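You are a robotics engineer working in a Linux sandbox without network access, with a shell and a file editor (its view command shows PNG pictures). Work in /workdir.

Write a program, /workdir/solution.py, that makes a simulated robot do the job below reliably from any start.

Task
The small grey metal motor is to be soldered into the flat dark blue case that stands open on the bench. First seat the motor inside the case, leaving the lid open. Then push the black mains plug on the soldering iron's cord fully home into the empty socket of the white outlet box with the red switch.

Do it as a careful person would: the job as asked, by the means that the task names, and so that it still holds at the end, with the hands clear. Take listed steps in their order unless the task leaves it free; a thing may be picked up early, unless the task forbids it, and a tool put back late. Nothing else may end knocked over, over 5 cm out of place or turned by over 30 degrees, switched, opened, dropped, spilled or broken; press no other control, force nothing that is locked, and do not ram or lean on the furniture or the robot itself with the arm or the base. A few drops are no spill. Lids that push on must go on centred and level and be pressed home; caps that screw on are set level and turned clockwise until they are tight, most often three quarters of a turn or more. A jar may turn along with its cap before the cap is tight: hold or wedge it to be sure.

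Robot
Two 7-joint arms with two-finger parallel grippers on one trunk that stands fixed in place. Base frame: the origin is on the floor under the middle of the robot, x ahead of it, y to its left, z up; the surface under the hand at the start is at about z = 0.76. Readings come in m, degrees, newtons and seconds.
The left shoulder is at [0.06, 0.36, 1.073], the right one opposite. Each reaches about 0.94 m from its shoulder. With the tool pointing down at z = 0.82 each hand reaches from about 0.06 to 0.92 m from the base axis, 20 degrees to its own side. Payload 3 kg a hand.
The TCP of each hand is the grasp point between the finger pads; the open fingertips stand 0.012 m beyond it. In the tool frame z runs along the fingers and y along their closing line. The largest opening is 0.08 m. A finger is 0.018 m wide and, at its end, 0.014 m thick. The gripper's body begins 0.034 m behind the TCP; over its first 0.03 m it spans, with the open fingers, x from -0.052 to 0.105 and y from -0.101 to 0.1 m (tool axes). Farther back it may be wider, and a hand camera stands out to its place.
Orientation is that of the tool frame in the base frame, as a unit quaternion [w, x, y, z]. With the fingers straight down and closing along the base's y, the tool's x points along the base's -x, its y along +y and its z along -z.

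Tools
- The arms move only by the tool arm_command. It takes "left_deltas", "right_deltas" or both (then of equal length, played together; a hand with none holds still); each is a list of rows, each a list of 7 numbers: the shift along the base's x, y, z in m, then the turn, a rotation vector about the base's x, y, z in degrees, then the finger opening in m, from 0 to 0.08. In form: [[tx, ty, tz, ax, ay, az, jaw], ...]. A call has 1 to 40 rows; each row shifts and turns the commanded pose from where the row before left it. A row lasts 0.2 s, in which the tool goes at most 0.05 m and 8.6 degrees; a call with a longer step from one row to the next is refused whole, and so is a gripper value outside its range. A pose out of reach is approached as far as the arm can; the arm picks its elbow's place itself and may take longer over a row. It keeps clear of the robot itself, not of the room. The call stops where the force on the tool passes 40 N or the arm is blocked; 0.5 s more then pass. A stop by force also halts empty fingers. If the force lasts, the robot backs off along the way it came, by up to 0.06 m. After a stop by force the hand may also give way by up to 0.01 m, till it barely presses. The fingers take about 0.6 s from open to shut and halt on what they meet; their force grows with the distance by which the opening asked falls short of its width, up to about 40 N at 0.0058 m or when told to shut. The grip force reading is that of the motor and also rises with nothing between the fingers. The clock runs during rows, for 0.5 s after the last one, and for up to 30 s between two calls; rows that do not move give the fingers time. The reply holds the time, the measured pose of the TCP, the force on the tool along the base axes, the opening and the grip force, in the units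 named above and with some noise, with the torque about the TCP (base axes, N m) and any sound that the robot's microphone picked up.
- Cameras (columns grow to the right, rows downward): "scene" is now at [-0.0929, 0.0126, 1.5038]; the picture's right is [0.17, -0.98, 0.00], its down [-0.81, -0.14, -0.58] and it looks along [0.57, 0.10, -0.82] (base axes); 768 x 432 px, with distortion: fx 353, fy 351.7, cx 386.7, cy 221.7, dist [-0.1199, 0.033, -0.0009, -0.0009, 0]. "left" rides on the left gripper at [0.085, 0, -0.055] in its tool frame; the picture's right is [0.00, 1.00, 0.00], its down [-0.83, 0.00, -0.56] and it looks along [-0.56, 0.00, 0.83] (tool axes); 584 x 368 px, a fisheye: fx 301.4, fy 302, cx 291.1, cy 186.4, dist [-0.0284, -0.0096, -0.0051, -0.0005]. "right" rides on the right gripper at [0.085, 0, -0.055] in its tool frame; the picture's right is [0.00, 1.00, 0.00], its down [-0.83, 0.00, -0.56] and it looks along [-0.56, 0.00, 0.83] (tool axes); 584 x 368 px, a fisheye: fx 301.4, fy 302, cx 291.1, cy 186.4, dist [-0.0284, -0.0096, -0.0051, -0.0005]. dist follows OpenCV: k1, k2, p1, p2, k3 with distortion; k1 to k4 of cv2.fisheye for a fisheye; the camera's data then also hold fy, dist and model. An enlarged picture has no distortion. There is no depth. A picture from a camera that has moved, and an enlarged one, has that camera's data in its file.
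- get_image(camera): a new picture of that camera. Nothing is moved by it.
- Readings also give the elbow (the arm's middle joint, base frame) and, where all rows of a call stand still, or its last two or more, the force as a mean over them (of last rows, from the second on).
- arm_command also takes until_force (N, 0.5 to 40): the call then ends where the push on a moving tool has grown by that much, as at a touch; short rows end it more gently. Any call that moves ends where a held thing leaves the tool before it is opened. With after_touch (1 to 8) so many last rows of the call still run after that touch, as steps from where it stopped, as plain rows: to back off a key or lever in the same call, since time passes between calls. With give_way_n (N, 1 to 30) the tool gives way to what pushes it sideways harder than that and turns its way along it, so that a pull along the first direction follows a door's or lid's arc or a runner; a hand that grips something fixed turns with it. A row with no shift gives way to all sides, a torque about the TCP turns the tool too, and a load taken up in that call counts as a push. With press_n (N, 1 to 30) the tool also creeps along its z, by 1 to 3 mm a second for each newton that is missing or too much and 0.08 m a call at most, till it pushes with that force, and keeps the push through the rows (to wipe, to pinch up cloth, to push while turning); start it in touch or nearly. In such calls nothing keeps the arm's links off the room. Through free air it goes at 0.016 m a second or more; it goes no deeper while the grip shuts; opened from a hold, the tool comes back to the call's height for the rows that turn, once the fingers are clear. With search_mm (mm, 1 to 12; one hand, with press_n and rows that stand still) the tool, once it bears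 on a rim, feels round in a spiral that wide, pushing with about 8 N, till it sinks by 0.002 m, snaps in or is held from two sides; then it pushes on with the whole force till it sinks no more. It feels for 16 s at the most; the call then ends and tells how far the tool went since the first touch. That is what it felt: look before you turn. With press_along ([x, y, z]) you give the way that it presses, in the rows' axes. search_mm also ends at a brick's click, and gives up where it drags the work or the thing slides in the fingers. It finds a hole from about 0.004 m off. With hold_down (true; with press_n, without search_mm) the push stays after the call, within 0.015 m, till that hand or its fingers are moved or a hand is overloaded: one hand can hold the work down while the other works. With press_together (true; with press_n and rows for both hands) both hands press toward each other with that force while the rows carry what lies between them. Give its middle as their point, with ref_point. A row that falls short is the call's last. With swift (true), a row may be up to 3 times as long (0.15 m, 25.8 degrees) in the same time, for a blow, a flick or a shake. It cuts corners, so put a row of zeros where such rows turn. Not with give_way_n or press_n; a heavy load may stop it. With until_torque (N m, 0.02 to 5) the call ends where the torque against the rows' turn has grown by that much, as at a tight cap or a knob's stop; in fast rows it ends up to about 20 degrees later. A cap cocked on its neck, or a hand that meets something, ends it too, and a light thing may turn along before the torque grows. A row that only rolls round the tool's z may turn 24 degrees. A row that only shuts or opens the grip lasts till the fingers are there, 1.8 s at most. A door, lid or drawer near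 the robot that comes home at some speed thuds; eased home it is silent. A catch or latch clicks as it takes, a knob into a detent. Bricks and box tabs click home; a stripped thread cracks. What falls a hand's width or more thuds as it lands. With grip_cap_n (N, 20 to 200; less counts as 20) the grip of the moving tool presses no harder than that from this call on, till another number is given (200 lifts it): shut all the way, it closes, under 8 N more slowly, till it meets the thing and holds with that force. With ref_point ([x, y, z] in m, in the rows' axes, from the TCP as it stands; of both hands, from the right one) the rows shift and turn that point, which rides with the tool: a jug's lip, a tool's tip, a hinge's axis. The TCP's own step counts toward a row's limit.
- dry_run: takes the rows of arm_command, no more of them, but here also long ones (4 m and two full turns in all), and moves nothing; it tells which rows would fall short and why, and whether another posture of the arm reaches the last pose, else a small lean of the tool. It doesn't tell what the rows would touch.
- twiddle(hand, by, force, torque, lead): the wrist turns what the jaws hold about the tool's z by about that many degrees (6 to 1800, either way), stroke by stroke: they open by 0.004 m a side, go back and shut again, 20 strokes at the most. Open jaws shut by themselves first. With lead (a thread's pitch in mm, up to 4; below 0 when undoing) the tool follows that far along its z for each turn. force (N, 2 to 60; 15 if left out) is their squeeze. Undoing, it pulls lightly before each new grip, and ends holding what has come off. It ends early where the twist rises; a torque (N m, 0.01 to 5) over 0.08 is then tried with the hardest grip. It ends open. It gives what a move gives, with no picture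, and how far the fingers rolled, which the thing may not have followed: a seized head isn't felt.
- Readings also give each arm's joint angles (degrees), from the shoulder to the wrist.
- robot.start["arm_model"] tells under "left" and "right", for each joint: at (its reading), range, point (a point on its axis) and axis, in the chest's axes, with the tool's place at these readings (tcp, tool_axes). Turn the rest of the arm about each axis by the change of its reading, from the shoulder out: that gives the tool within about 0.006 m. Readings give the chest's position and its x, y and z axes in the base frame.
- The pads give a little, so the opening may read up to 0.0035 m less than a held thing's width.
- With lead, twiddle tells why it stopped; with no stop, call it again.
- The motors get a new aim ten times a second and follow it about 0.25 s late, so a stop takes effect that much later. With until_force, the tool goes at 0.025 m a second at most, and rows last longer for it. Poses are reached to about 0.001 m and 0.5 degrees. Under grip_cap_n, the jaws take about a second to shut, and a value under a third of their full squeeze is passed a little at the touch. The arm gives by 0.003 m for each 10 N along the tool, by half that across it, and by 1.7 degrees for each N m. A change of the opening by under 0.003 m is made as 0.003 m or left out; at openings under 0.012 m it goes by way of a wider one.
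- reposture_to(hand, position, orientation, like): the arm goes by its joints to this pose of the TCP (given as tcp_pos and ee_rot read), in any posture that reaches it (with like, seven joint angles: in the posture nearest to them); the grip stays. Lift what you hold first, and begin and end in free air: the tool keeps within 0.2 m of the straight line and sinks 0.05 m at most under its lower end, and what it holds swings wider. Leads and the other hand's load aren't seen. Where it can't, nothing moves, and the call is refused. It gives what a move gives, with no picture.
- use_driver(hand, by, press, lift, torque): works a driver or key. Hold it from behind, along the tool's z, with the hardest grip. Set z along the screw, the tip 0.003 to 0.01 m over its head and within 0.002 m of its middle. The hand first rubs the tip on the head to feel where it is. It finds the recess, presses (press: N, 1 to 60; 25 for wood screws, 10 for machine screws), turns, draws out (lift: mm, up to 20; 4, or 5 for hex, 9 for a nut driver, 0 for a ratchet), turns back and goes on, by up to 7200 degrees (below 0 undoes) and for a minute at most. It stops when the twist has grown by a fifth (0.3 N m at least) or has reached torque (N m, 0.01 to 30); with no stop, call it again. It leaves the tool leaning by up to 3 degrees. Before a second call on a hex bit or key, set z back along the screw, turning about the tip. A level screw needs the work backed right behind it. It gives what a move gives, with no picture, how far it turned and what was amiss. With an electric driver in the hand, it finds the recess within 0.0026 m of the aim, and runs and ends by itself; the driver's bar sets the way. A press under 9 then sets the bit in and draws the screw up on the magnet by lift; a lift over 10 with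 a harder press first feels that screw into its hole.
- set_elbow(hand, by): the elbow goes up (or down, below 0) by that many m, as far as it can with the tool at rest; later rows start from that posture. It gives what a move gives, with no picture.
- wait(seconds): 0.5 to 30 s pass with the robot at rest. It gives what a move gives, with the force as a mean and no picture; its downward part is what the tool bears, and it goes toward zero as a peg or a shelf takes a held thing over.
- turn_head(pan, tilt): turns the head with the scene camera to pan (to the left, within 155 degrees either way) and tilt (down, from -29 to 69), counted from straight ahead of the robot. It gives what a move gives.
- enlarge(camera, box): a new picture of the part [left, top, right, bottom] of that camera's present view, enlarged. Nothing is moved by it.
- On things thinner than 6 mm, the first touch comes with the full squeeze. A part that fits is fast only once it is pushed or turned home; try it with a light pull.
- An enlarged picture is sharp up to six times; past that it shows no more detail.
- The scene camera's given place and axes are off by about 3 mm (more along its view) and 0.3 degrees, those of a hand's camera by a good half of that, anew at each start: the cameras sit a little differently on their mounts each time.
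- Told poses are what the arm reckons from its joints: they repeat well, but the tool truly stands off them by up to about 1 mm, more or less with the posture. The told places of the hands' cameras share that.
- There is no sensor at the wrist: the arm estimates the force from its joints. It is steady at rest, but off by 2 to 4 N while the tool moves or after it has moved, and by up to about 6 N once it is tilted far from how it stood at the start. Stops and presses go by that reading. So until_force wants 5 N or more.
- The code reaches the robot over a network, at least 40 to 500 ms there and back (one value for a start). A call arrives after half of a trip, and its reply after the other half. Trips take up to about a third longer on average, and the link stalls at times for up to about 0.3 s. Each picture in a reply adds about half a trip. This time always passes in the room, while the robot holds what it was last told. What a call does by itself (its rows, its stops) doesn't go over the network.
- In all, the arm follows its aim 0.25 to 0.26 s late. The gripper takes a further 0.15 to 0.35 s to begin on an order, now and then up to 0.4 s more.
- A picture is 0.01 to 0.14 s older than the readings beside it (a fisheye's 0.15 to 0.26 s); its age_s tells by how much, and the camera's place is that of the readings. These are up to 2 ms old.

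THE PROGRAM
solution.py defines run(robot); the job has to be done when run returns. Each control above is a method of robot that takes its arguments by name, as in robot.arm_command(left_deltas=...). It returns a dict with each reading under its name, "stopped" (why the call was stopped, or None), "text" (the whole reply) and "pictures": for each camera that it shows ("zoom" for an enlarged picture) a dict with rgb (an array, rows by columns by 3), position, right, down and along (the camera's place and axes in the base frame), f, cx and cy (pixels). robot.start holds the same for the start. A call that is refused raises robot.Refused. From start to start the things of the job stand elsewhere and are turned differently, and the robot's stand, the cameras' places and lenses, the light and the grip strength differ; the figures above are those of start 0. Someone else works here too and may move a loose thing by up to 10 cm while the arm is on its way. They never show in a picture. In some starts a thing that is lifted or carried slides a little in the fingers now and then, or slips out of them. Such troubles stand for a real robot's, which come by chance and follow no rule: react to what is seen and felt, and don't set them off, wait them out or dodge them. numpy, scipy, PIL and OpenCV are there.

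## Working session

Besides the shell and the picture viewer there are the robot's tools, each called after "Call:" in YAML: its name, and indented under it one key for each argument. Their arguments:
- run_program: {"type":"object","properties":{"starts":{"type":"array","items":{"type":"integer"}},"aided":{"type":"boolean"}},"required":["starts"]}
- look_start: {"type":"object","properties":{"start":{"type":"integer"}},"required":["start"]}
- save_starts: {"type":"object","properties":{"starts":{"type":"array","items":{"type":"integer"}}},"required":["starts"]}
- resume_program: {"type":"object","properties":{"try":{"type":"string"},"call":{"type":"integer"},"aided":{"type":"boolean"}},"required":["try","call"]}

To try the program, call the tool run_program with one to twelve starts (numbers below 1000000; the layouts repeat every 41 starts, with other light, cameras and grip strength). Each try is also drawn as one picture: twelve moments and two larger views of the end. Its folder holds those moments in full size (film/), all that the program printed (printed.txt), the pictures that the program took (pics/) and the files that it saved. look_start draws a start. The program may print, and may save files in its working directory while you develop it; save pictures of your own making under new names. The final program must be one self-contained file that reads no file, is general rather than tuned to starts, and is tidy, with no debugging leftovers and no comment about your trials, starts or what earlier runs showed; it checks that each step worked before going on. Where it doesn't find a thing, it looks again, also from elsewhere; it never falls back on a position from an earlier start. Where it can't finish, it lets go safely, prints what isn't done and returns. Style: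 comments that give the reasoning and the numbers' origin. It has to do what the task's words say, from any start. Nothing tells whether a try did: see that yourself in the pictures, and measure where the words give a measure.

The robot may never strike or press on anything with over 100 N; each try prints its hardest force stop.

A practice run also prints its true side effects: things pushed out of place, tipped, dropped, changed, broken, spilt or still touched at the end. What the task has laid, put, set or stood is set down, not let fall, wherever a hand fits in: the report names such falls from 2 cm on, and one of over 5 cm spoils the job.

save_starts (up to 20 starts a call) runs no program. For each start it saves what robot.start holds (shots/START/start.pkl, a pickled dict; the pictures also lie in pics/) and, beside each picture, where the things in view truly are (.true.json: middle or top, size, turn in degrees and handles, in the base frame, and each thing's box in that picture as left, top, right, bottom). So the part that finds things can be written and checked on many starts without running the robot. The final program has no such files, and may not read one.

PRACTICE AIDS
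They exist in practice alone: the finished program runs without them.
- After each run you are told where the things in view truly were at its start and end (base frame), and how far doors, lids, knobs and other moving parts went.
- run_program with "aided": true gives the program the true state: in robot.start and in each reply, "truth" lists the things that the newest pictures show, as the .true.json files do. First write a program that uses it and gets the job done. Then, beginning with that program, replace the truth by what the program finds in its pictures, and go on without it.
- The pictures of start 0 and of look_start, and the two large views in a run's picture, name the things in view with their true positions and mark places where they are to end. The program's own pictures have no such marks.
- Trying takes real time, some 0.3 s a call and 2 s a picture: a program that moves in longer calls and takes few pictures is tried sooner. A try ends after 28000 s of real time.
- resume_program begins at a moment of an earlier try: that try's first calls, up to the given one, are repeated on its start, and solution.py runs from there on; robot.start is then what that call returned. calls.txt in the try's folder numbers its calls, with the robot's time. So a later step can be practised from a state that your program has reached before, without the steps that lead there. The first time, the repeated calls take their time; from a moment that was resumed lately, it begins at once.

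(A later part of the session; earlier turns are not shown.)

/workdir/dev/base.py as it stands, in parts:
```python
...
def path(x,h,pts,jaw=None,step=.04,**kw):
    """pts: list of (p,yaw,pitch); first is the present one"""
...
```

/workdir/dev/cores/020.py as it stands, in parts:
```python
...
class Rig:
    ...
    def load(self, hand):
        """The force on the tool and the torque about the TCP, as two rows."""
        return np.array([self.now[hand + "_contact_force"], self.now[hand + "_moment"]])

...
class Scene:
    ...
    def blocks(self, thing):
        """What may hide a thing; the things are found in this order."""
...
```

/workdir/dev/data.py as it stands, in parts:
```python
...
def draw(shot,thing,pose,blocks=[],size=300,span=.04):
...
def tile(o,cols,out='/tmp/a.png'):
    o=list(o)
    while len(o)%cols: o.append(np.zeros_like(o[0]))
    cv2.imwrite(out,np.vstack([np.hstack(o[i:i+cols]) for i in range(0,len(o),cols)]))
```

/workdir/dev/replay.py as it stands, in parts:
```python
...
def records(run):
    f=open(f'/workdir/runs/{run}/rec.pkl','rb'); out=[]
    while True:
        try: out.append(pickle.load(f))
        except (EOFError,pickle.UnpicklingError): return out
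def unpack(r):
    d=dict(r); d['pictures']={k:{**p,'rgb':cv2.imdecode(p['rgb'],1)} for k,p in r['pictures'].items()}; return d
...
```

Call:
run_program:
  starts: [9,8,10,11,12,13,14,15]
  aided: true

```text
start 9: the program ran to its end; ended at 198 s after 151 calls; force stops 0; side effects: none; picture: runs/020_start9/film.png
truly, at the start (base frame, m): small motor middle [0.292, 0.055, 0.77], turned -71.0 degrees; flat bit case middle [0.71, 0.073, 0.768], turned 12.0 degrees; soldering iron plug middle [0.66, -0.068, 0.781], turned -89.0 degrees; socket middle [0.885, 0.04, 0.79], turned -90.0 degrees; blue bottle cap middle [0.75, -0.295, 0.871], turned -90.0 degrees; steel parts dish middle [0.67, -0.18, 0.77], turned -90.0 degrees; soldering iron cord middle [0.566, 0.253, 0.765]; alcohol bottle middle [0.75, -0.295, 0.818], turned -90.0 degrees; white solvent dish middle [0.59, -0.29, 0.777], turned -90.0 degrees; large screwdriver middle [0.71, 0.335, 0.771], turned -15.0 degrees; spliced stiff wire middle [0.772, -0.194, 0.763], turned -82.0 degrees; bit case lid middle [0.667, 0.063, 0.816], turned to 95.0 degrees (shut 0.0, open 95.0); nipper handle middle [0.715, 0.34, 0.778], turned to 29.8 degrees (shut 0.0, open 30.0); small screwdriver middle [0.733, 0.292, 0.767], turned -18.0 degrees; test lamp middle [0.84, -0.145, 0.784], turned -85.0 degrees; wire nippers middle [0.708, 0.387, 0.767], turned 5.0 degrees
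truly, at the end (base frame, m): small motor middle [0.719, 0.068, 0.775], turned -168.0 degrees; flat bit case middle [0.711, 0.071, 0.768], turned 11.0 degrees; soldering iron plug middle [0.885, 0.04, 0.804], turned -90.0 degrees; socket middle [0.885, 0.04, 0.79], turned -90.0 degrees; blue bottle cap middle [0.75, -0.295, 0.871], turned -90.0 degrees; soldering iron cord middle [0.609, 0.276, 0.772]; steel parts dish middle [0.67, -0.18, 0.77], turned -90.0 degrees; large screwdriver middle [0.71, 0.335, 0.771], turned -15.0 degrees; white solvent dish middle [0.59, -0.29, 0.777], turned -90.0 degrees; bit case lid middle [0.668, 0.062, 0.816], turned to 95.0 degrees (shut 0.0, open 95.0); nipper handle middle [0.715, 0.34, 0.778], turned to 29.8 degrees (shut 0.0, open 30.0); alcohol bottle middle [0.75, -0.295, 0.818], turned -90.0 degrees; small screwdriver middle [0.733, 0.292, 0.767], turned -18.0 degrees; spliced stiff wire middle [0.772, -0.194, 0.763], turned -82.0 degrees; wire nippers middle [0.708, 0.387, 0.767], turned 5.0 degrees; red test probe middle [0.77, 0.368, 0.77], turned -137.0 degrees
truly, parts that move: bit case lid turns from 0 (shut) to 95 (open) degrees: 95 at the start, 95 to 95 on the way, 95 at the end; nipper handle turns from 0 (shut) to 30 (open) degrees: 29.8 at the start, 29.8 to 29.8 on the way, 29.8 at the end; bench outlet switch turns from -12 (shut) to 12 (open) degrees: -12 at the start, -12 to -12 on the way, -12 at the end; iron temperature wheel turns from -125 (shut) to 125 (open) degrees: 25 at the start, 25 to 25 on the way, 25 at the end; stand solder reel turns from -720 (shut) to 720 (open) degrees: 0 at the start, 0 to 0 on the way, 0 at the end; salvage drawer slides from 0 (shut) to 105 (open) mm: 0 at the start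, 0 to 0 on the way, 0 at the end; cells drawer slides from 0 (shut) to 105 (open) mm: 0 at the start, 0 to 0 on the way, 0 at the end; resistors drawer slides from 0 (shut) to 105 (open) mm: 0 at the start, 0 to 0 on the way, 0 at the end
Setback: the motor isn't where it was
pushed 0.804 True; Done.

start 8: the program ran to its end; ended at 152 s after 113 calls; force stops 0; side effects: none; picture: runs/020_start8/film.png
truly, at the start (base frame, m): small motor middle [0.676, 0.219, 0.77], turned 176.0 degrees; flat bit case middle [0.571, 0.004, 0.768], turned 169.0 degrees; soldering iron plug middle [0.659, 0.088, 0.781], turned 145.0 degrees; socket middle [0.885, 0.09, 0.79], turned -90.0 degrees; blue bottle cap middle [0.75, -0.245, 0.871], turned -90.0 degrees; bit case lid middle [0.614, -0.005, 0.816], turned to 95.0 degrees (shut 0.0, open 95.0); white solvent dish middle [0.59, -0.24, 0.777], turned -90.0 degrees; steel parts dish middle [0.67, -0.13, 0.77], turned -90.0 degrees; alcohol bottle middle [0.75, -0.245, 0.818], turned -90.0 degrees; spliced stiff wire middle [0.772, -0.144, 0.763], turned -82.0 degrees; soldering iron cord middle [0.607, 0.347, 0.765]; large screwdriver middle [0.71, 0.385, 0.771], turned -15.0 degrees; test lamp middle [0.84, -0.095, 0.784], turned -85.0 degrees; nipper handle middle [0.715, 0.39, 0.778], turned to 29.8 degrees (shut 0.0, open 30.0); wire nippers middle [0.708, 0.437, 0.767], turned 5.0 degrees; small screwdriver middle [0.733, 0.342, 0.767], turned -18.0 degrees
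truly, at the end (base frame, m): small motor middle [0.563, 0.001, 0.775], turned 168.0 degrees; flat bit case middle [0.571, 0.004, 0.768], turned 169.0 degrees; soldering iron plug middle [0.885, 0.09, 0.804], turned -90.0 degrees; socket middle [0.885, 0.09, 0.79], turned -90.0 degrees; bit case lid middle [0.614, -0.005, 0.816], turned to 95.0 degrees (shut 0.0, open 95.0); blue bottle cap middle [0.75, -0.245, 0.871], turned -90.0 degrees; soldering iron cord middle [0.628, 0.313, 0.772]; steel parts dish middle [0.67, -0.13, 0.77], turned -90.0 degrees; large screwdriver middle [0.71, 0.385, 0.771], turned -15.0 degrees; white solvent dish middle [0.59, -0.24, 0.777], turned -90.0 degrees; nipper handle middle [0.715, 0.39, 0.778], turned to 29.8 degrees (shut 0.0, open 30.0); alcohol bottle middle [0.75, -0.245, 0.818], turned -90.0 degrees; small screwdriver middle [0.733, 0.342, 0.767], turned -18.0 degrees; wire nippers middle [0.708, 0.437, 0.767], turned 5.0 degrees; spliced stiff wire middle [0.772, -0.144, 0.763], turned -82.0 degrees; red test probe middle [0.77, 0.419, 0.77], turned -137.0 degrees
truly, parts that move: bit case lid turns from 0 (shut) to 95 (open) degrees: 95 at the start, 95 to 95 on the way, 95 at the end; nipper handle turns from 0 (shut) to 30 (open) degrees: 29.8 at the start, 29.8 to 29.8 on the way, 29.8 at the end; tweezer leaf turns from 0 (shut) to 3 (open) degrees: 3.2 at the start, 3.2 to 3.2 on the way, 3.2 at the end; bench outlet switch turns from -12 (shut) to 12 (open) degrees: -12 at the start, -12 to -12 on the way, -12 at the end; stand solder reel turns from -720 (shut) to 720 (open) degrees: 0 at the start, 0 to 0 on the way, 0 at the end; cells drawer slides from 0 (shut) to 105 (open) mm: 0 at the start, 0 to 0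 on the way, 0 at the end; salvage drawer slides from 0 (shut) to 105 (open) mm: 0 at the start, 0 to 0 on the way, 0 at the end; sleeves drawer slides from 0 (shut) to 105 (open) mm: 0 at the start, 0 to 0 on the way, 0 at the end
pushed 0.804 True; Done.

start 10: the program ran to its end; ended at 200 s after 159 calls; force stops 1, the hardest at 55 N; side effects: none; picture: runs/020_start10/film.png
truly, at the start (base frame, m): small motor middle [0.591, 0.185, 0.77], turned -171.0 degrees; flat bit case middle [0.653, 0.002, 0.768], turned -83.0 degrees; soldering iron plug middle [0.608, 0.13, 0.781], turned 4.0 degrees; socket middle [0.885, 0.04, 0.79], turned -90.0 degrees; soldering iron cord middle [0.588, 0.283, 0.765]; blue bottle cap middle [0.75, -0.295, 0.871], turned -90.0 degrees; large screwdriver middle [0.71, 0.335, 0.771], turned -15.0 degrees; bit case lid middle [0.648, 0.045, 0.816], turned to 95.0 degrees (shut 0.0, open 95.0); steel parts dish middle [0.67, -0.18, 0.77], turned -90.0 degrees; white solvent dish middle [0.59, -0.29, 0.777], turned -90.0 degrees; nipper handle middle [0.715, 0.34, 0.778], turned to 29.8 degrees (shut 0.0, open 30.0); alcohol bottle middle [0.75, -0.295, 0.818], turned -90.0 degrees; small screwdriver middle [0.733, 0.292, 0.767], turned -18.0 degrees; wire nippers middle [0.708, 0.387, 0.767], turned 5.0 degrees; spliced stiff wire middle [0.772, -0.194, 0.763], turned -82.0 degrees; test lamp middle [0.84, -0.145, 0.784], turned -85.0 degrees
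truly, at the end (base frame, m): small motor middle [0.655, -0.007, 0.775], turned 8.0 degrees; flat bit case middle [0.653, 0.002, 0.768], turned -83.0 degrees; soldering iron plug middle [0.885, 0.04, 0.804], turned -90.0 degrees; socket middle [0.885, 0.04, 0.79], turned -90.0 degrees; blue bottle cap middle [0.75, -0.295, 0.871], turned -90.0 degrees; soldering iron cord middle [0.639, 0.269, 0.767]; steel parts dish middle [0.67, -0.18, 0.77], turned -90.0 degrees; large screwdriver middle [0.71, 0.335, 0.771], turned -15.0 degrees; white solvent dish middle [0.59, -0.29, 0.777], turned -90.0 degrees; nipper handle middle [0.716, 0.34, 0.778], turned to 29.8 degrees (shut 0.0, open 30.0); alcohol bottle middle [0.75, -0.295, 0.818], turned -90.0 degrees; small screwdriver middle [0.733, 0.292, 0.767], turned -18.0 degrees; bit case lid middle [0.648, 0.045, 0.816], turned to 95.0 degrees (shut 0.0, open 95.0); wire nippers middle [0.708, 0.387, 0.767], turned 5.0 degrees; spliced stiff wire middle [0.772, -0.194, 0.763], turned -82.0 degrees; red test probe middle [0.77, 0.368, 0.77], turned -138.0 degrees
truly, parts that move: bit case lid turns from 0 (shut) to 95 (open) degrees: 95 at the start, 95 to 95 on the way, 95 at the end; nipper handle turns from 0 (shut) to 30 (open) degrees: 29.8 at the start, 29.8 to 29.8 on the way, 29.8 at the end; iron temperature wheel turns from -125 (shut) to 125 (open) degrees: 25 at the start, 25 to 25 on the way, 25 at the end; tweezer leaf turns from 0 (shut) to 3 (open) degrees: 3.2 at the start, 3.2 to 3.2 on the way, 3.2 at the end; bench outlet switch turns from -12 (shut) to 12 (open) degrees: -12 at the start, -12 to -12 on the way, -12 at the end; stand solder reel turns from -720 (shut) to 720 (open) degrees: 0 at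 the start, 0 to 0 on the way, 0 at the end; cells drawer slides from 0 (shut) to 105 (open) mm: 0 at the start, 0 to 0 on the way, 0 at the end; salvage drawer slides from 0 (shut) to 105 (open) mm: 0 at the start, 0 to 0 on the way, 0 at the end
pushed 0.804 True; Done.

start 11: the program ran to its end; ended at 179 s after 116 calls; force stops 0; side effects: none; picture: runs/020_start11/film.png
truly, at the start (base frame, m): small motor middle [0.377, -0.005, 0.77], turned 73.0 degrees; flat bit case middle [0.638, 0.152, 0.768], turned -91.0 degrees; soldering iron plug middle [0.682, 0.062, 0.781], turned 155.0 degrees; socket middle [0.885, 0.04, 0.79], turned -90.0 degrees; blue bottle cap middle [0.75, -0.295, 0.871], turned -90.0 degrees; steel parts dish middle [0.67, -0.18, 0.77], turned -90.0 degrees; white solvent dish middle [0.59, -0.29, 0.777], turned -90.0 degrees; large screwdriver middle [0.71, 0.335, 0.771], turned -15.0 degrees; bit case lid middle [0.639, 0.196, 0.816], turned to 95.0 degrees (shut 0.0, open 95.0); soldering iron cord middle [0.611, 0.307, 0.765]; alcohol bottle middle [0.75, -0.295, 0.818], turned -90.0 degrees; spliced stiff wire middle [0.772, -0.194, 0.763], turned -82.0 degrees; nipper handle middle [0.715, 0.34, 0.778], turned to 29.8 degrees (shut 0.0, open 30.0); wire nippers middle [0.708, 0.387, 0.767], turned 5.0 degrees; small screwdriver middle [0.733, 0.292, 0.767], turned -18.0 degrees; test lamp middle [0.84, -0.145, 0.784], turned -85.0 degrees
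truly, at the end (base frame, m): small motor middle [0.634, 0.149, 0.775], turned 89.0 degrees; flat bit case middle [0.638, 0.152, 0.768], turned -91.0 degrees; soldering iron plug middle [0.885, 0.04, 0.804], turned -90.0 degrees; socket middle [0.885, 0.04, 0.79], turned -90.0 degrees; bit case lid middle [0.639, 0.196, 0.816], turned to 95.0 degrees (shut 0.0, open 95.0); blue bottle cap middle [0.75, -0.295, 0.871], turned -90.0 degrees; soldering iron cord middle [0.641, 0.27, 0.773]; steel parts dish middle [0.67, -0.18, 0.77], turned -90.0 degrees; large screwdriver middle [0.71, 0.335, 0.771], turned -15.0 degrees; white solvent dish middle [0.59, -0.29, 0.777], turned -90.0 degrees; nipper handle middle [0.715, 0.34, 0.778], turned to 29.8 degrees (shut 0.0, open 30.0); alcohol bottle middle [0.75, -0.295, 0.818], turned -90.0 degrees; small screwdriver middle [0.733, 0.292, 0.767], turned -18.0 degrees; wire nippers middle [0.708, 0.387, 0.767], turned 5.0 degrees; spliced stiff wire middle [0.772, -0.194, 0.763], turned -82.0 degrees; red test probe middle [0.77, 0.369, 0.77], turned -137.0 degrees
truly, parts that move: bit case lid turns from 0 (shut) to 95 (open) degrees: 95 at the start, 95 to 95 on the way, 95 at the end; nipper handle turns from 0 (shut) to 30 (open) degrees: 29.8 at the start, 29.8 to 29.8 on the way, 29.8 at the end; bench outlet switch turns from -12 (shut) to 12 (open) degrees: -12 at the start, -12 to -12 on the way, -12 at the end; stand solder reel turns from -720 (shut) to 720 (open) degrees: 0 at the start, 0 to 0 on the way, 0 at the end; salvage drawer slides from 0 (shut) to 105 (open) mm: 0 at the start, 0 to 0 on the way, 0 at the end; cells drawer slides from 0 (shut) to 105 (open) mm: 0 at the start, 0 to 0 on the way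, 0 at the end; resistors drawer slides from 0 (shut) to 105 (open) mm: 0 at the start, 0 to 0 on the way, 0 at the end; fuses drawer slides from 0 (shut) to 105 (open) mm: 0 at the start, 0 to 0 on the way, 0 at the end
pushed 0.804 True; Done.

start 12: the program ran to its end; ended at 159 s after 112 calls; force stops 0; side effects: none; picture: runs/020_start12/film.png
truly, at the start (base frame, m): small motor middle [0.469, 0.207, 0.77], turned -134.0 degrees; flat bit case middle [0.612, -0.053, 0.768], turned 67.0 degrees; soldering iron plug middle [0.742, -0.038, 0.781], turned -68.0 degrees; socket middle [0.885, 0.04, 0.79], turned -90.0 degrees; bit case lid middle [0.595, -0.094, 0.816], turned to 95.0 degrees (shut 0.0, open 95.0); white solvent dish middle [0.59, -0.29, 0.777], turned -90.0 degrees; blue bottle cap middle [0.75, -0.295, 0.871], turned -90.0 degrees; steel parts dish middle [0.67, -0.18, 0.77], turned -90.0 degrees; large screwdriver middle [0.71, 0.335, 0.771], turned -15.0 degrees; nipper handle middle [0.715, 0.34, 0.778], turned to 29.8 degrees (shut 0.0, open 30.0); soldering iron cord middle [0.597, 0.262, 0.765]; alcohol bottle middle [0.75, -0.295, 0.818], turned -90.0 degrees; small screwdriver middle [0.733, 0.292, 0.767], turned -18.0 degrees; wire nippers middle [0.708, 0.387, 0.767], turned 5.0 degrees; red test probe middle [0.77, 0.368, 0.77], turned -137.0 degrees; spliced stiff wire middle [0.772, -0.194, 0.763], turned -82.0 degrees
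truly, at the end (base frame, m): small motor middle [0.618, -0.051, 0.775], turned 67.0 degrees; flat bit case middle [0.612, -0.053, 0.768], turned 67.0 degrees; soldering iron plug middle [0.885, 0.04, 0.804], turned -90.0 degrees; socket middle [0.885, 0.04, 0.79], turned -90.0 degrees; bit case lid middle [0.595, -0.094, 0.816], turned to 95.0 degrees (shut 0.0, open 95.0); blue bottle cap middle [0.75, -0.295, 0.871], turned -90.0 degrees; soldering iron cord middle [0.622, 0.284, 0.767]; steel parts dish middle [0.67, -0.18, 0.77], turned -90.0 degrees; large screwdriver middle [0.71, 0.335, 0.771], turned -15.0 degrees; white solvent dish middle [0.59, -0.29, 0.777], turned -90.0 degrees; nipper handle middle [0.715, 0.34, 0.778], turned to 29.8 degrees (shut 0.0, open 30.0); alcohol bottle middle [0.75, -0.295, 0.818], turned -90.0 degrees; small screwdriver middle [0.733, 0.292, 0.767], turned -18.0 degrees; spliced stiff wire middle [0.772, -0.194, 0.763], turned -82.0 degrees; wire nippers middle [0.708, 0.387, 0.767], turned 5.0 degrees; red test probe middle [0.77, 0.368, 0.77], turned -137.0 degrees
truly, parts that move: bit case lid turns from 0 (shut) to 95 (open) degrees: 95 at the start, 95 to 95 on the way, 95 at the end; nipper handle turns from 0 (shut) to 30 (open) degrees: 29.8 at the start, 29.8 to 29.8 on the way, 29.8 at the end; iron temperature wheel turns from -125 (shut) to 125 (open) degrees: 25 at the start, 25 to 25 on the way, 25 at the end; tweezer leaf turns from 0 (shut) to 3 (open) degrees: 3.2 at the start, 3.2 to 3.2 on the way, 3.2 at the end; bench outlet switch turns from -12 (shut) to 12 (open) degrees: -12 at the start, -12 to -12 on the way, -12 at the end; multimeter dial turns from -150 (shut) to 150 (open) degrees: -60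 at the start, -60 to -60 on the way, -60 at the end; stand solder reel turns from -720 (shut) to 720 (open) degrees: 0 at the start, 0 to 0 on the way, 0 at the end; salvage drawer slides from 0 (shut) to 105 (open) mm: 0 at the start, 0 to 0 on the way, 0 at the end
pushed 0.804 True; Done.

start 13: the program ran to its end; ended at 216 s after 155 calls; force stops 0; side effects: none; picture: runs/020_start13/film.png
truly, at the start (base frame, m): small motor middle [0.361, 0.098, 0.77], turned 40.0 degrees; flat bit case middle [0.575, 0.021, 0.768], turned 64.0 degrees; soldering iron plug middle [0.692, 0.072, 0.781], turned 76.0 degrees; socket middle [0.885, 0.04, 0.79], turned -90.0 degrees; blue bottle cap middle [0.75, -0.295, 0.871], turned -90.0 degrees; alcohol bottle middle [0.75, -0.295, 0.818], turned -90.0 degrees; steel parts dish middle [0.67, -0.18, 0.77], turned -90.0 degrees; soldering iron cord middle [0.614, 0.295, 0.765]; large screwdriver middle [0.71, 0.335, 0.771], turned -15.0 degrees; bit case lid middle [0.556, -0.019, 0.816], turned to 95.0 degrees (shut 0.0, open 95.0); spliced stiff wire middle [0.772, -0.194, 0.763], turned -82.0 degrees; white solvent dish middle [0.59, -0.29, 0.777], turned -90.0 degrees; nipper handle middle [0.715, 0.34, 0.778], turned to 29.8 degrees (shut 0.0, open 30.0); small screwdriver middle [0.733, 0.292, 0.767], turned -18.0 degrees; test lamp middle [0.84, -0.145, 0.784], turned -85.0 degrees; wire nippers middle [0.708, 0.387, 0.767], turned 5.0 degrees
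truly, at the end (base frame, m): small motor middle [0.577, 0.026, 0.774], turned 64.0 degrees; flat bit case middle [0.575, 0.021, 0.768], turned 64.0 degrees; soldering iron plug middle [0.885, 0.04, 0.804], turned -90.0 degrees; socket middle [0.885, 0.04, 0.79], turned -90.0 degrees; blue bottle cap middle [0.75, -0.295, 0.871], turned -90.0 degrees; bit case lid middle [0.556, -0.019, 0.816], turned to 95.0 degrees (shut 0.0, open 95.0); soldering iron cord middle [0.627, 0.261, 0.768]; steel parts dish middle [0.67, -0.18, 0.77], turned -90.0 degrees; large screwdriver middle [0.71, 0.335, 0.771], turned -15.0 degrees; white solvent dish middle [0.59, -0.29, 0.777], turned -90.0 degrees; nipper handle middle [0.715, 0.34, 0.778], turned to 29.8 degrees (shut 0.0, open 30.0); alcohol bottle middle [0.75, -0.295, 0.818], turned -90.0 degrees; small screwdriver middle [0.733, 0.292, 0.767], turned -18.0 degrees; spliced stiff wire middle [0.772, -0.194, 0.763], turned -82.0 degrees; wire nippers middle [0.708, 0.387, 0.767], turned 5.0 degrees; red test probe middle [0.77, 0.368, 0.77], turned -137.0 degrees
truly, parts that move: bit case lid turns from 0 (shut) to 95 (open) degrees: 95 at the start, 95 to 95 on the way, 95 at the end; nipper handle turns from 0 (shut) to 30 (open) degrees: 29.8 at the start, 29.8 to 29.8 on the way, 29.8 at the end; bench outlet switch turns from -12 (shut) to 12 (open) degrees: -12 at the start, -12 to -12 on the way, -12 at the end; iron temperature wheel turns from -125 (shut) to 125 (open) degrees: 25 at the start, 25 to 25 on the way, 25 at the end; tweezer leaf turns from 0 (shut) to 3 (open) degrees: 3.2 at the start, 3.2 to 3.2 on the way, 3.2 at the end; stand solder reel turns from -720 (shut) to 720 (open) degrees: 0 at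 the start, 0 to 0 on the way, 0 at the end; salvage drawer slides from 0 (shut) to 105 (open) mm: 0 at the start, 0 to 0 on the way, 0 at the end; cells drawer slides from 0 (shut) to 105 (open) mm: 0 at the start, 0 to 0 on the way, 0 at the end
Setback: stopped in row 7 (left hand): the held thing left the tool; the commanded pose is now the measured one
pushed 0.804 True; Done.

start 14: the program ran to its end; ended at 334 s after 255 calls; force stops 0; side effects: none; picture: runs/020_start14/film.png
truly, at the start (base frame, m): small motor middle [0.374, 0.117, 0.77], turned -155.0 degrees; flat bit case middle [0.675, -0.202, 0.768], turned -128.0 degrees; soldering iron plug middle [0.688, -0.067, 0.781], turned 179.0 degrees; socket middle [0.885, -0.16, 0.79], turned -90.0 degrees; blue bottle cap middle [0.75, -0.495, 0.871], turned -90.0 degrees; large screwdriver middle [0.71, 0.135, 0.771], turned -15.0 degrees; white solvent dish middle [0.59, -0.49, 0.777], turned -90.0 degrees; soldering iron cord middle [0.601, 0.102, 0.764]; steel parts dish middle [0.67, -0.38, 0.77], turned -90.0 degrees; nipper handle middle [0.715, 0.14, 0.778], turned to 29.8 degrees (shut 0.0, open 30.0); wire nippers middle [0.708, 0.187, 0.767], turned 5.0 degrees; alcohol bottle middle [0.75, -0.495, 0.818], turned -90.0 degrees; small screwdriver middle [0.733, 0.092, 0.767], turned -18.0 degrees; spliced stiff wire middle [0.772, -0.394, 0.763], turned -82.0 degrees; black meter lead middle [0.673, 0.331, 0.763]; black test probe middle [0.759, 0.239, 0.766], turned 10.0 degrees
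truly, at the end (base frame, m): small motor middle [0.673, -0.209, 0.775], turned -128.0 degrees; flat bit case middle [0.675, -0.202, 0.768], turned -128.0 degrees; soldering iron plug middle [0.688, -0.067, 0.781], turned 179.0 degrees; socket middle [0.885, -0.16, 0.79], turned -90.0 degrees; blue bottle cap middle [0.75, -0.495, 0.871], turned -90.0 degrees; steel parts dish middle [0.67, -0.38, 0.77], turned -90.0 degrees; soldering iron cord middle [0.601, 0.102, 0.764]; large screwdriver middle [0.71, 0.135, 0.771], turned -15.0 degrees; white solvent dish middle [0.59, -0.49, 0.777], turned -90.0 degrees; alcohol bottle middle [0.75, -0.495, 0.818], turned -90.0 degrees; nipper handle middle [0.715, 0.14, 0.778], turned to 29.8 degrees (shut 0.0, open 30.0); small screwdriver middle [0.733, 0.092, 0.767], turned -18.0 degrees; bit case lid middle [0.702, -0.168, 0.816], turned to 95.0 degrees (shut 0.0, open 95.0); spliced stiff wire middle [0.772, -0.394, 0.763], turned -82.0 degrees; wire nippers middle [0.708, 0.187, 0.767], turned 5.0 degrees; red test probe middle [0.77, 0.168, 0.77], turned -137.0 degrees
truly, parts that move: nipper handle turns from 0 (shut) to 30 (open) degrees: 29.8 at the start, 29.8 to 29.8 on the way, 29.8 at the end; bit case lid turns from 0 (shut) to 95 (open) degrees: 95 at the start, 95 to 95 on the way, 95 at the end; iron temperature wheel turns from -125 (shut) to 125 (open) degrees: 25 at the start, 25 to 25 on the way, 25 at the end; bench outlet switch turns from -12 (shut) to 12 (open) degrees: -12 at the start, -12 to -12 on the way, -12 at the end; tweezer leaf turns from 0 (shut) to 3 (open) degrees: 3.2 at the start, 3.2 to 3.2 on the way, 3.2 at the end
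Setback: stopped in row 4 (right hand): the held thing left the tool; the commanded pose is now the measured one
Setback: reposture_to was refused: it found no way there; nothing moved
Setback: stopped in row 5 (right hand): the held thing left the tool; the commanded pose is now the measured one
Setback: found no way to take the plug
Setback: found no way to take the plug
Setback: found no way to take the plug
Setback: found no way to take the plug
Setback: found no way to take the plug
Setback: found no way to take the plug
Setback: found no way to take the plug
Setback: found no way to take the plug
Not done: the plug isn't home in the socket

start 15: the program ran to its end; ended at 410 s after 360 calls; force stops 0; side effects: iron plug is still touched; picture: runs/020_start15/film.png
truly, at the start (base frame, m): small motor middle [0.348, 0.189, 0.77], turned -104.0 degrees; flat bit case middle [0.645, -0.104, 0.768], turned -119.0 degrees; soldering iron plug middle [0.718, 0.007, 0.781], turned 126.0 degrees; socket middle [0.885, -0.06, 0.79], turned -90.0 degrees; large screwdriver middle [0.71, 0.235, 0.771], turned -15.0 degrees; blue bottle cap middle [0.75, -0.395, 0.871], turned -90.0 degrees; soldering iron cord middle [0.613, 0.194, 0.764]; nipper handle middle [0.715, 0.24, 0.778], turned to 29.8 degrees (shut 0.0, open 30.0); wire nippers middle [0.708, 0.287, 0.767], turned 5.0 degrees; alcohol bottle middle [0.75, -0.395, 0.818], turned -90.0 degrees; white solvent dish middle [0.59, -0.39, 0.777], turned -90.0 degrees; small screwdriver middle [0.733, 0.192, 0.767], turned -18.0 degrees; steel parts dish middle [0.67, -0.28, 0.77], turned -90.0 degrees; black meter lead middle [0.673, 0.431, 0.763]; black test probe middle [0.759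, 0.339, 0.766], turned 10.0 degrees; red test probe middle [0.77, 0.268, 0.77], turned -137.0 degrees
truly, at the end (base frame, m): small motor middle [0.643, -0.112, 0.775], turned -119.0 degrees; flat bit case middle [0.645, -0.104, 0.768], turned -119.0 degrees; soldering iron plug middle [0.885, -0.062, 0.833], turned 90.0 degrees; socket middle [0.885, -0.06, 0.79], turned -90.0 degrees; bench outlet switch middle [0.886, -0.126, 0.796], turned to -12.0 degrees (shut -12.0, open 12.0); parts box lid middle [1.04, 0.28, 0.879], turned to 91.0 degrees (shut 0.0, open 110.0); test lamp middle [0.84, -0.245, 0.784], turned -85.0 degrees; red plastic bar middle [0.937, 0.217, 0.786], turned -92.0 degrees; rusty old soldering tip middle [0.936, 0.126, 0.767], turned -145.0 degrees; bit case lid middle [0.666, -0.066, 0.816], turned to 95.0 degrees (shut 0.0, open 95.0); black bit tray middle [0.922, 0.137, 0.772], turned -93.0 degrees; small green module middle [0.962, 0.209, 0.784], turned -84.0 degrees; yellow ring choke middle [0.954, 0.26, 0.787], turned -62.0 degrees; worn soldering tip middle [0.934, 0.136, 0.767], turned -143.0 degrees; worn soldering tip middle [0.904, 0.142, 0.767], turned -113.0 degrees; red wire offcut middle [0.983, 0.194, 0.783]
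truly, parts that move: nipper handle turns from 0 (shut) to 30 (open) degrees: 29.8 at the start, 29.8 to 29.8 on the way, 29.8 at the end; bit case lid turns from 0 (shut) to 95 (open) degrees: 95 at the start, 95 to 95 on the way, 95 at the end; iron temperature wheel turns from -125 (shut) to 125 (open) degrees: 25 at the start, 25 to 25 on the way, 25 at the end; bench outlet switch turns from -12 (shut) to 12 (open) degrees: -12 at the start, -12 to -12 on the way, -12 at the end; tweezer leaf turns from 0 (shut) to 3 (open) degrees: 3.2 at the start, 3.2 to 3.2 on the way, 3.2 at the end; stand solder reel turns from -720 (shut) to 720 (open) degrees: 0 at the start, 0 to 0 on the way, 0 at the end; parts box lid turns from 0 (shut) to 110 (open) degrees: 91 at the start, 91 to 91 on the way, 91 at the end
pushed 0.808 False; pushed 0.808 False; pushed 0.808 False; pushed 0.808 False; pushed 0.808 False; pushed 0.808 False; pushed 0.808 False; pushed 0.808 False; pushed 0.808 False; Setback: the plug didn't go home
CRASH s,p,*a:p and f'{p.hand} {p.cost:.2f} {p.opening} {p.grasp is not None and p.grasp[3:5].round()} {p.legs[-1].route[-1][3:5].round()} {p.legs[-2].route[-1][2]:.2f} aside {p.aside}' or 'none')
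                                                                                                                                                                   ~~~~~~^^^^
IndexError: list index out of range
```

```bash
cd /workdir; sed -i 's/ {p.legs\[-2\].route\[-1\]\[2\]:.2f} aside/ aside/' dev/logwrap.py; for s in 10 14 15; do echo == $s; grep -nE '^(#|!!|cpu|   )' runs/020_start$s/log.txt | grep -vE 'check|best_fit|survey ended|   push |plug_at_hand' | cut -c1-170 | head -24; done
```

```text
== 10
3:# find_socket [4.7, 4.7, 0.0] yaw -0.5 0.2s
9:# survey missing None socket [-1.3, -1.4, 0.0] yaw -0.1 | M [0.1, 1.9, 1.8] yaw -1.4 tilt 3/0 | P [-0.5, 3.5, 2.4] yaw -0.0 tilt -0,0/0 | clutter 5278 cord 3241 7.2s
13:# choose left 2.04 0.046 [ 98. -10.] [277. -10.] 0.89 aside None 0.7s
17:# choose left 1.90 0.046 [ 97. -10.] [277. -10.] 0.89 aside None 0.7s
34:# seat_motor ended 3.5s
40:# survey missing None socket [-1.3, -1.4, 0.0] yaw -0.1 | M [-0.0, 2.4, -0.5] yaw -2.8 tilt -1/12 | P [-0.1, 0.1, 0.4] yaw 0.1 tilt -1,-0/0 | clutter 5094 cord 3349 5.
44:# choose left 0.84 0.05 [94.  5.] [-0. 31.] 0.89 aside None 1.8s
48:# choose left 0.72 0.05 [94.  5.] [-0. 31.] 0.89 aside None 1.5s
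61:# held_plug tips [4.9, -2.4, 33.9] pitch 5.3 socket [0.4, 0.7, 0.9] yaw -0.3 0.8s
71:# held_plug tips [-8.5, -3.4, 34.3] pitch 22.9 socket [0.4, 0.7, 0.9] yaw -0.3 0.6s
82:# held_plug tips [-12.8, -3.6, 34.3] pitch 28.4 socket [0.4, 0.7, 0.9] yaw -0.3 0.7s
93:# held_plug tips [-20.9, -3.2, 32.8] pitch 38.1 socket [0.4, 0.7, 0.9] yaw -0.3 0.7s
99:   enter 0.0 0.0071
120:!! 140 arm_command ['heard: snap', 'stops so far: 1, the hardest at 55 N', 'stopped in row 3 (left hand): the force on the tool passed its limit at 55 N (the readings
127:   pushed 1.0
130:# plug_in ended 6.8s
136:# survey missing None socket [0.4, 0.7, 0.9] yaw -0.3 | M [0.2, 2.4, -0.5] yaw -2.0 tilt 0/12 | P [-1.5, -0.7, -0.2] yaw 0.0 tilt 1,1/1 | clutter 5276 cord 3472 4.6s
138:cpu 27
== 14
3:# find_socket [5.7, -7.6, 0.0] yaw 0.4 0.2s
12:# survey missing None socket [0.9, -2.2, 0.0] yaw 0.0 | M [-0.2, -1.6, 0.6] yaw 0.2 tilt -0/0 | P [245.7, 520.8, 2.6] yaw -25.5 tilt 14,-3/3 | clutter 2366 cord 4945 1
16:# choose right 1.64 0.04 [-155.  -20.] [-128.  -20.] 0.89 aside None 0.7s
20:# choose right 1.48 0.04 [-155.  -20.] [-128.  -20.] 0.89 aside None 0.7s
28:!! 41 arm_command ['stopped in row 4 (right hand): the held thing left the tool; the commanded pose is now the measured one']
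29:# seat_motor [] SETBACK stopped in row 4 (right hand): the held thing left the tool; the commanded pose is now the measured one
35:!! refused reposture_to was refused: it found no way there; nothing moved
36:# survey [] SETBACK reposture_to was refused: it found no way there; nothing moved
42:# survey missing None socket [0.9, -2.2, 0.0] yaw 0.0 | M [0.0, -0.8, -0.5] yaw 0.3 tilt 1/15 | P [244.3, 520.7, 2.5] yaw -26.1 tilt 13,-3/3 | clutter 2341 cord 5021 5
46:# choose right 0.61 0.04 [-154.  -20.] [-128.  -20.] 0.89 aside None 0.7s
50:# choose right 0.49 0.04 [-154.  -20.] [-128.  -20.] 0.89 aside None 0.6s
59:!! 75 arm_command ['stopped in row 5 (right hand): the held thing left the tool; the commanded pose is now the measured one']
60:# seat_motor [] SETBACK stopped in row 5 (right hand): the held thing left the tool; the commanded pose is now the measured one
65:!! 81 arm_command ['right hand out of reach, approached as far as the arm can: row 3 (row 3: the arm would meet the other arm; short by 0.019 m and 0.0 degrees)']
70:# survey missing None socket [0.9, -2.2, 0.0] yaw 0.0 | M [-0.1, -1.3, -1.0] yaw -0.5 tilt -0/3 | P [243.6, 520.8, 2.0] yaw -24.5 tilt 9,-4/3 | clutter 2173 cord 4991 
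74:# choose none 0.0s
75:# choose right 0.62 0.04 [-148.  -20.] [-128.  -20.] 0.89 aside None 0.4s
79:# choose none 0.0s
80:# choose right 0.50 0.04 [-147.  -20.] [-128.  -20.] 0.89 aside None 0.4s
97:# seat_motor ended 3.5s
103:# survey missing None socket [0.9, -2.2, 0.0] yaw 0.0 | M [0.7, -2.2, -1.1] yaw -1.8 tilt 1/8 | P [244.2, 520.8, 2.3] yaw -24.9 tilt 12,-4/3 | clutter 2380 cord 4491 
107:# choose none 0.0s
108:# choose none 0.0s
109:# choose none 0.0s
== 15
3:# find_socket [-4.3, 9.5, 0.0] yaw 0.1 0.3s
12:# survey missing None socket [-1.5, -2.9, 0.0] yaw -0.0 | M [0.3, 1.4, 0.5] yaw 0.6 tilt 1/0 | P [-0.8, -2.5, 0.1] yaw -0.2 tilt 1,12/12 | clutter 2416 cord 4658 13.0s
16:# choose left 0.45 0.04 [257. -20.] [241. -20.] 0.89 aside None 0.7s
20:# choose left 0.33 0.04 [256. -20.] [241. -20.] 0.89 aside None 0.9s
37:# seat_motor ended 4.0s
43:# survey missing None socket [-1.5, -2.9, 0.0] yaw -0.0 | M [-1.5, 2.5, -1.6] yaw 1.3 tilt 0/12 | P [-0.3, -2.7, 0.2] yaw -0.2 tilt 2,12/12 | clutter 2291 cord 4733 4.
47:# choose right 2.76 0.05 [36.  3.] [-0. 27.] 0.89 aside None 0.5s
51:# choose right 2.64 0.05 [36.  3.] [-0. 27.] 0.89 aside None 0.4s
66:# held_plug tips [-1.5, 2.0, 37.5] pitch 15.5 socket [-0.3, -2.0, -1.9] yaw -0.0 0.6s
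75:# held_plug tips [-11.8, 2.3, 36.2] pitch 29.4 socket [-0.3, -2.0, -1.9] yaw -0.0 0.7s
81:   enter 0.0 0.0065
112:   pushed 0.0
115:# plug_depth 15.4 true 15.0 0.3s
149:   pushed 0.0
152:# plug_depth 15.1 true 15.0 0.3s
183:   pushed 0.0
186:# plug_depth 15.2 true 15.0 0.3s
195:# held_plug tips [-21.4, 0.7, 41.0] pitch 31.3 socket [-0.1, -2.2, -2.3] yaw -0.1 0.7s
201:   enter 0.0 0.0053
232:   pushed 0.0
235:# plug_depth 14.6 true 15.0 0.3s
267:   pushed 0.0
270:# plug_depth 14.8 true 15.0 0.3s
306:   pushed 0.0
```

```bash
cd /workdir && grep -E 'best_fit plug' runs/020_start14/log.txt | head -5 | cut -c1-150;  grep -E 'best_fit plug' runs/020_start15/log.txt | head -5 | cut -c1-150; sed -n 99,127p runs/020_start10/log.txt | grep -E "push|^1[34]" | sed 's/ M .* P / P /; s/ C (.*//' | cut -c1-150 | tail -14; python3 - <<'EOF'
import sys; sys.path.insert(0,'dev')
from replay import *
o=[]
for run in ('020_start14','020_start15'):
    R=records(run); pics=[(i,c,k) for i,(c,k,r) in enumerate(R) if c in('get_image','enlarge')]
    j=[n for n,(i,c,k) in enumerate(pics) if c=='get_image' and k['camera']=='left'][0]
    g=lambda n,s:cv2.resize(list(unpack(R[pics[n][0]][2])['pictures'].values())[0]['rgb'][...,::-1],s)
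    o.append(np.hstack([g(j+2,(480,368)),g(j,(584,368)),g(j+1,(584,368))]))
cv2.imwrite('/tmp/a.png',np.vstack(o))
EOF
```

```text
# best_fit plug at [0.689, -0.068, 0.791] match 0.59 seen 0.366 n3 err [1.0, -2.8, 0.9] yaw 1.1 tilt 3,11/3 1.7s
# best_fit plug at [0.707, 0.385, 0.778] match 0.62 seen 0.268 n3 err [13.8, 459.9, -2.4] yaw 122.7 tilt 94,-2/3 2.0s
# best_fit plug at [0.855, 0.415, 0.792] match 0.50 seen 0.234 n3 err [167.6, 485.1, 2.0] yaw 136.8 tilt 10,15/3 1.5s
# best_fit plug at [0.931, 0.454, 0.793] match 0.65 seen 0.184 n3 err [245.7, 520.8, 2.6] yaw -25.5 tilt 14,-3/3 1.7s
# best_fit plug at [0.93, 0.454, 0.793] match 0.62 seen 0.190 n3 err [244.3, 520.7, 2.5] yaw -26.1 tilt 13,-3/3 1.7s
# best_fit plug at [0.719, 0.006, 0.79] match 0.59 seen 0.430 n3 err [-0.8, -2.5, 0.1] yaw -0.2 tilt 1,12/12 1.6s
# best_fit plug at [0.833, 0.213, 0.778] match 0.38 seen 0.402 n3 err [107.0, 209.1, -7.6] yaw 124.5 tilt 5,-60/12 2.1s
# best_fit plug at [0.92, 0.328, 0.79] match 0.54 seen 0.084 n3 err [205.6, 321.9, 0.5] yaw -35.7 tilt -6,-22/12 1.5s
# best_fit plug at [0.975, 0.075, 0.789] match 0.40 seen 0.492 n3 err [259.6, 72.8, 0.5] yaw 4.2 tilt -16,-30/12 1.8s
# best_fit plug at [0.719, 0.006, 0.79] match 0.59 seen 0.428 n3 err [-0.3, -2.7, 0.2] yaw -0.2 tilt 2,12/12 1.6s
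137 175.7 l [0.8817 0.038  0.829 ] [-0.6 36.5 -1.2] [-6.   5.3 28.6] 0.0338 P ([0.885, 0.039, 0.811], -90.0, 3)
   push [-5.5  5.4 27. ] [-0.14  0.22  0.13]
138 176.9 l [0.8815 0.0385 0.8254] [-0.9 35.9 -1.6] [-4.3  6.1 27.4] 0.0338 P ([0.885, 0.039, 0.808], -90.0, 2)
   push [-3.8  6.2 25.8] [-0.17  0.44 -0.06]
139 178.0 l [0.8816 0.0385 0.8254] [-0.8 35.6 -1.7] [-6.8  5.6 30.7] 0.0338 P ([0.885, 0.039, 0.808], -90.0, 2)
   push [-6.3  5.7 29.1] [ 0.18  0.27 -0.1 ]
140 179.0 l [0.8811 0.0391 0.8214] [-0.8 35.  -1.7] [-1.3  0.9  6.2] 0.0335 P ([0.885, 0.04, 0.804], -90.0, 1)
   push [-0.8  1.   4.6] [ 0.15  0.42 -0.08]
141 180.4 l [0.8813 0.0391 0.8214] [-0.9 34.7 -1.8] [0.7 1.4 9.3] 0.0335 P ([0.885, 0.04, 0.804], -90.0, 1)
   push [1.2 1.5 7.7] [ 0.22  0.1  -0.12]
142 181.8 l [0.8813 0.039  0.8214] [-0.7 34.7 -1.6] [-5.5  4.4 16.7] 0.0335 P ([0.885, 0.04, 0.804], -90.0, 1)
   push [-5.   4.5 15.1] [ 0.17  0.19 -0.22]
143 183.7 l [0.8812 0.039  0.8214] [-0.8 34.6 -1.5] [-1.   0.7  3.4] 0.0335 P ([0.885, 0.04, 0.804], -90.0, 1)
   pushed 1.0
```

View /tmp/a.png

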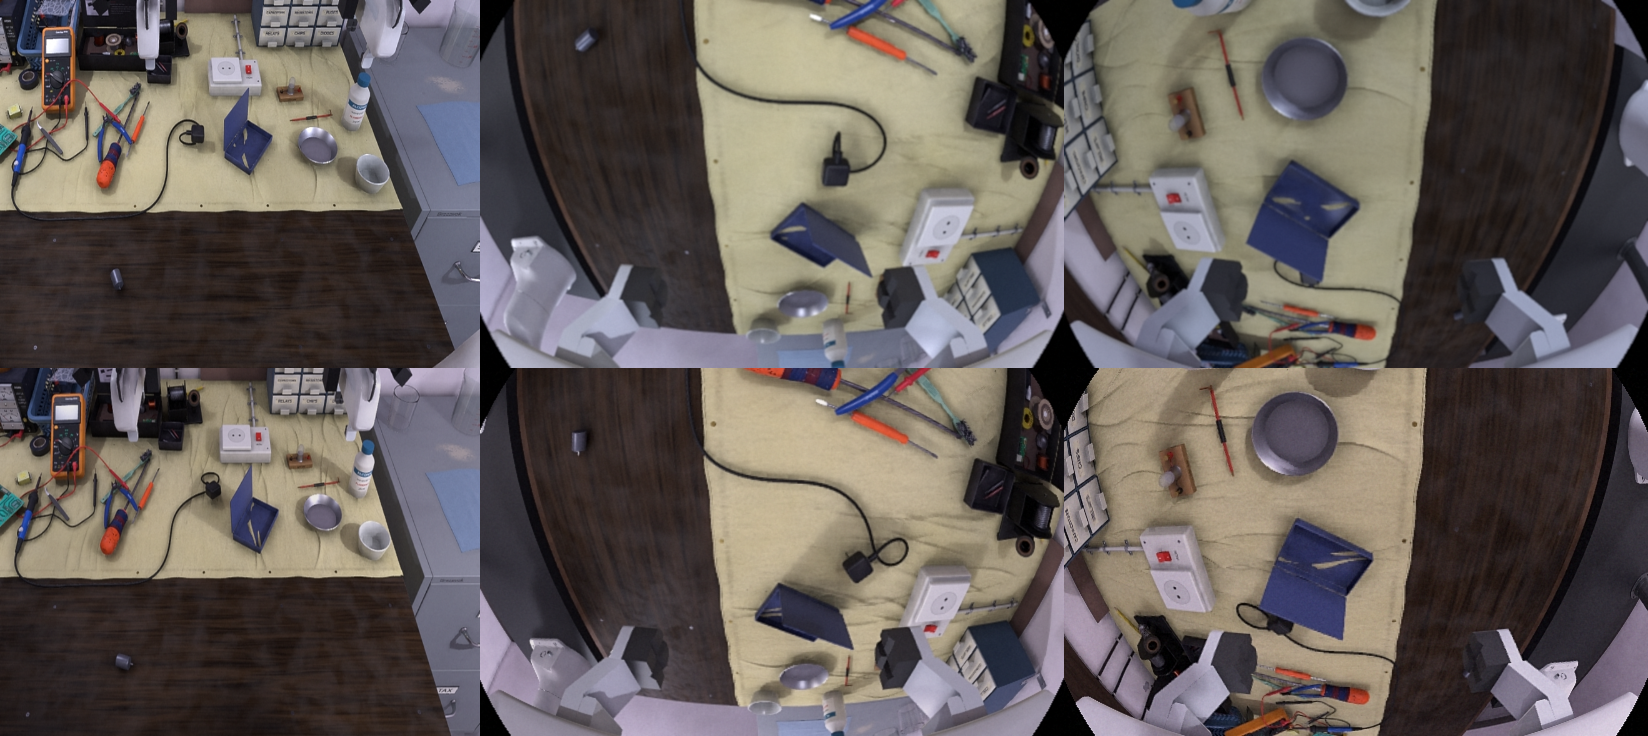

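```bash
cd /workdir && cat > /tmp/t.py <<'EOF'
import sys; sys.path.insert(0,'/workdir/dev')
from replay import *
import data as D
out=[]
for run in ('020_start14','020_start15'):
    G,R=load(run,src='/workdir/dev/cores/020.py',stop=40)
    for n in ('outline','convex_parts','project'): setattr(D,n,G[n])
    b0=G['Scene'].best_fit; L=[]
    def b(s,thing,st,shots,w):
        r=b0(s,thing,st,shots,w)
        if thing=='plug': L.append((r,shots,s.blocks('plug')))
        return r
    G['Scene'].best_fit=b
    try: G['run'](R)
    except End: pass
    r,shots,bl=L[0]
    for sh in shots[:2]:
        out.append(D.draw(sh,'plug',r.pose,bl,size=250,span=.05)); print(run,sh.camera,G['_fit']('plug',r.pose,G['SPREAD']['plug'],[sh],bl,G['FINE'])[1:])
    if run[-1]=='4':
        for k in (1,3): out.append(D.draw(L[k][1][0],'plug',L[k][0].pose,bl,size=250,span=.05))
Rr=records('020_start15'); z=[r for c,k,r in Rr if c=='enlarge'][-20:]
idx=[i for i,(c,k,r) in enumerate(Rr) if c=='enlarge' and i>130][:2]
for i in idx: out.append(cv2.resize(unpack(Rr[i][2])['pictures']['zoom']['rgb'][...,::-1],(250,250)))
D.tile(out,4)
EOF
python3 /tmp/t.py
```

```text
020_start14 scene (np.float64(0.45228205059188514), 0.17200000000000001)
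020_start14 left (np.float64(0.7756883444265975), 0.148)
020_start15 scene (np.float64(0.27479246138660873), 0.184)
020_start15 left (np.float64(0.8137083778271111), 0.17400000000000002)
```

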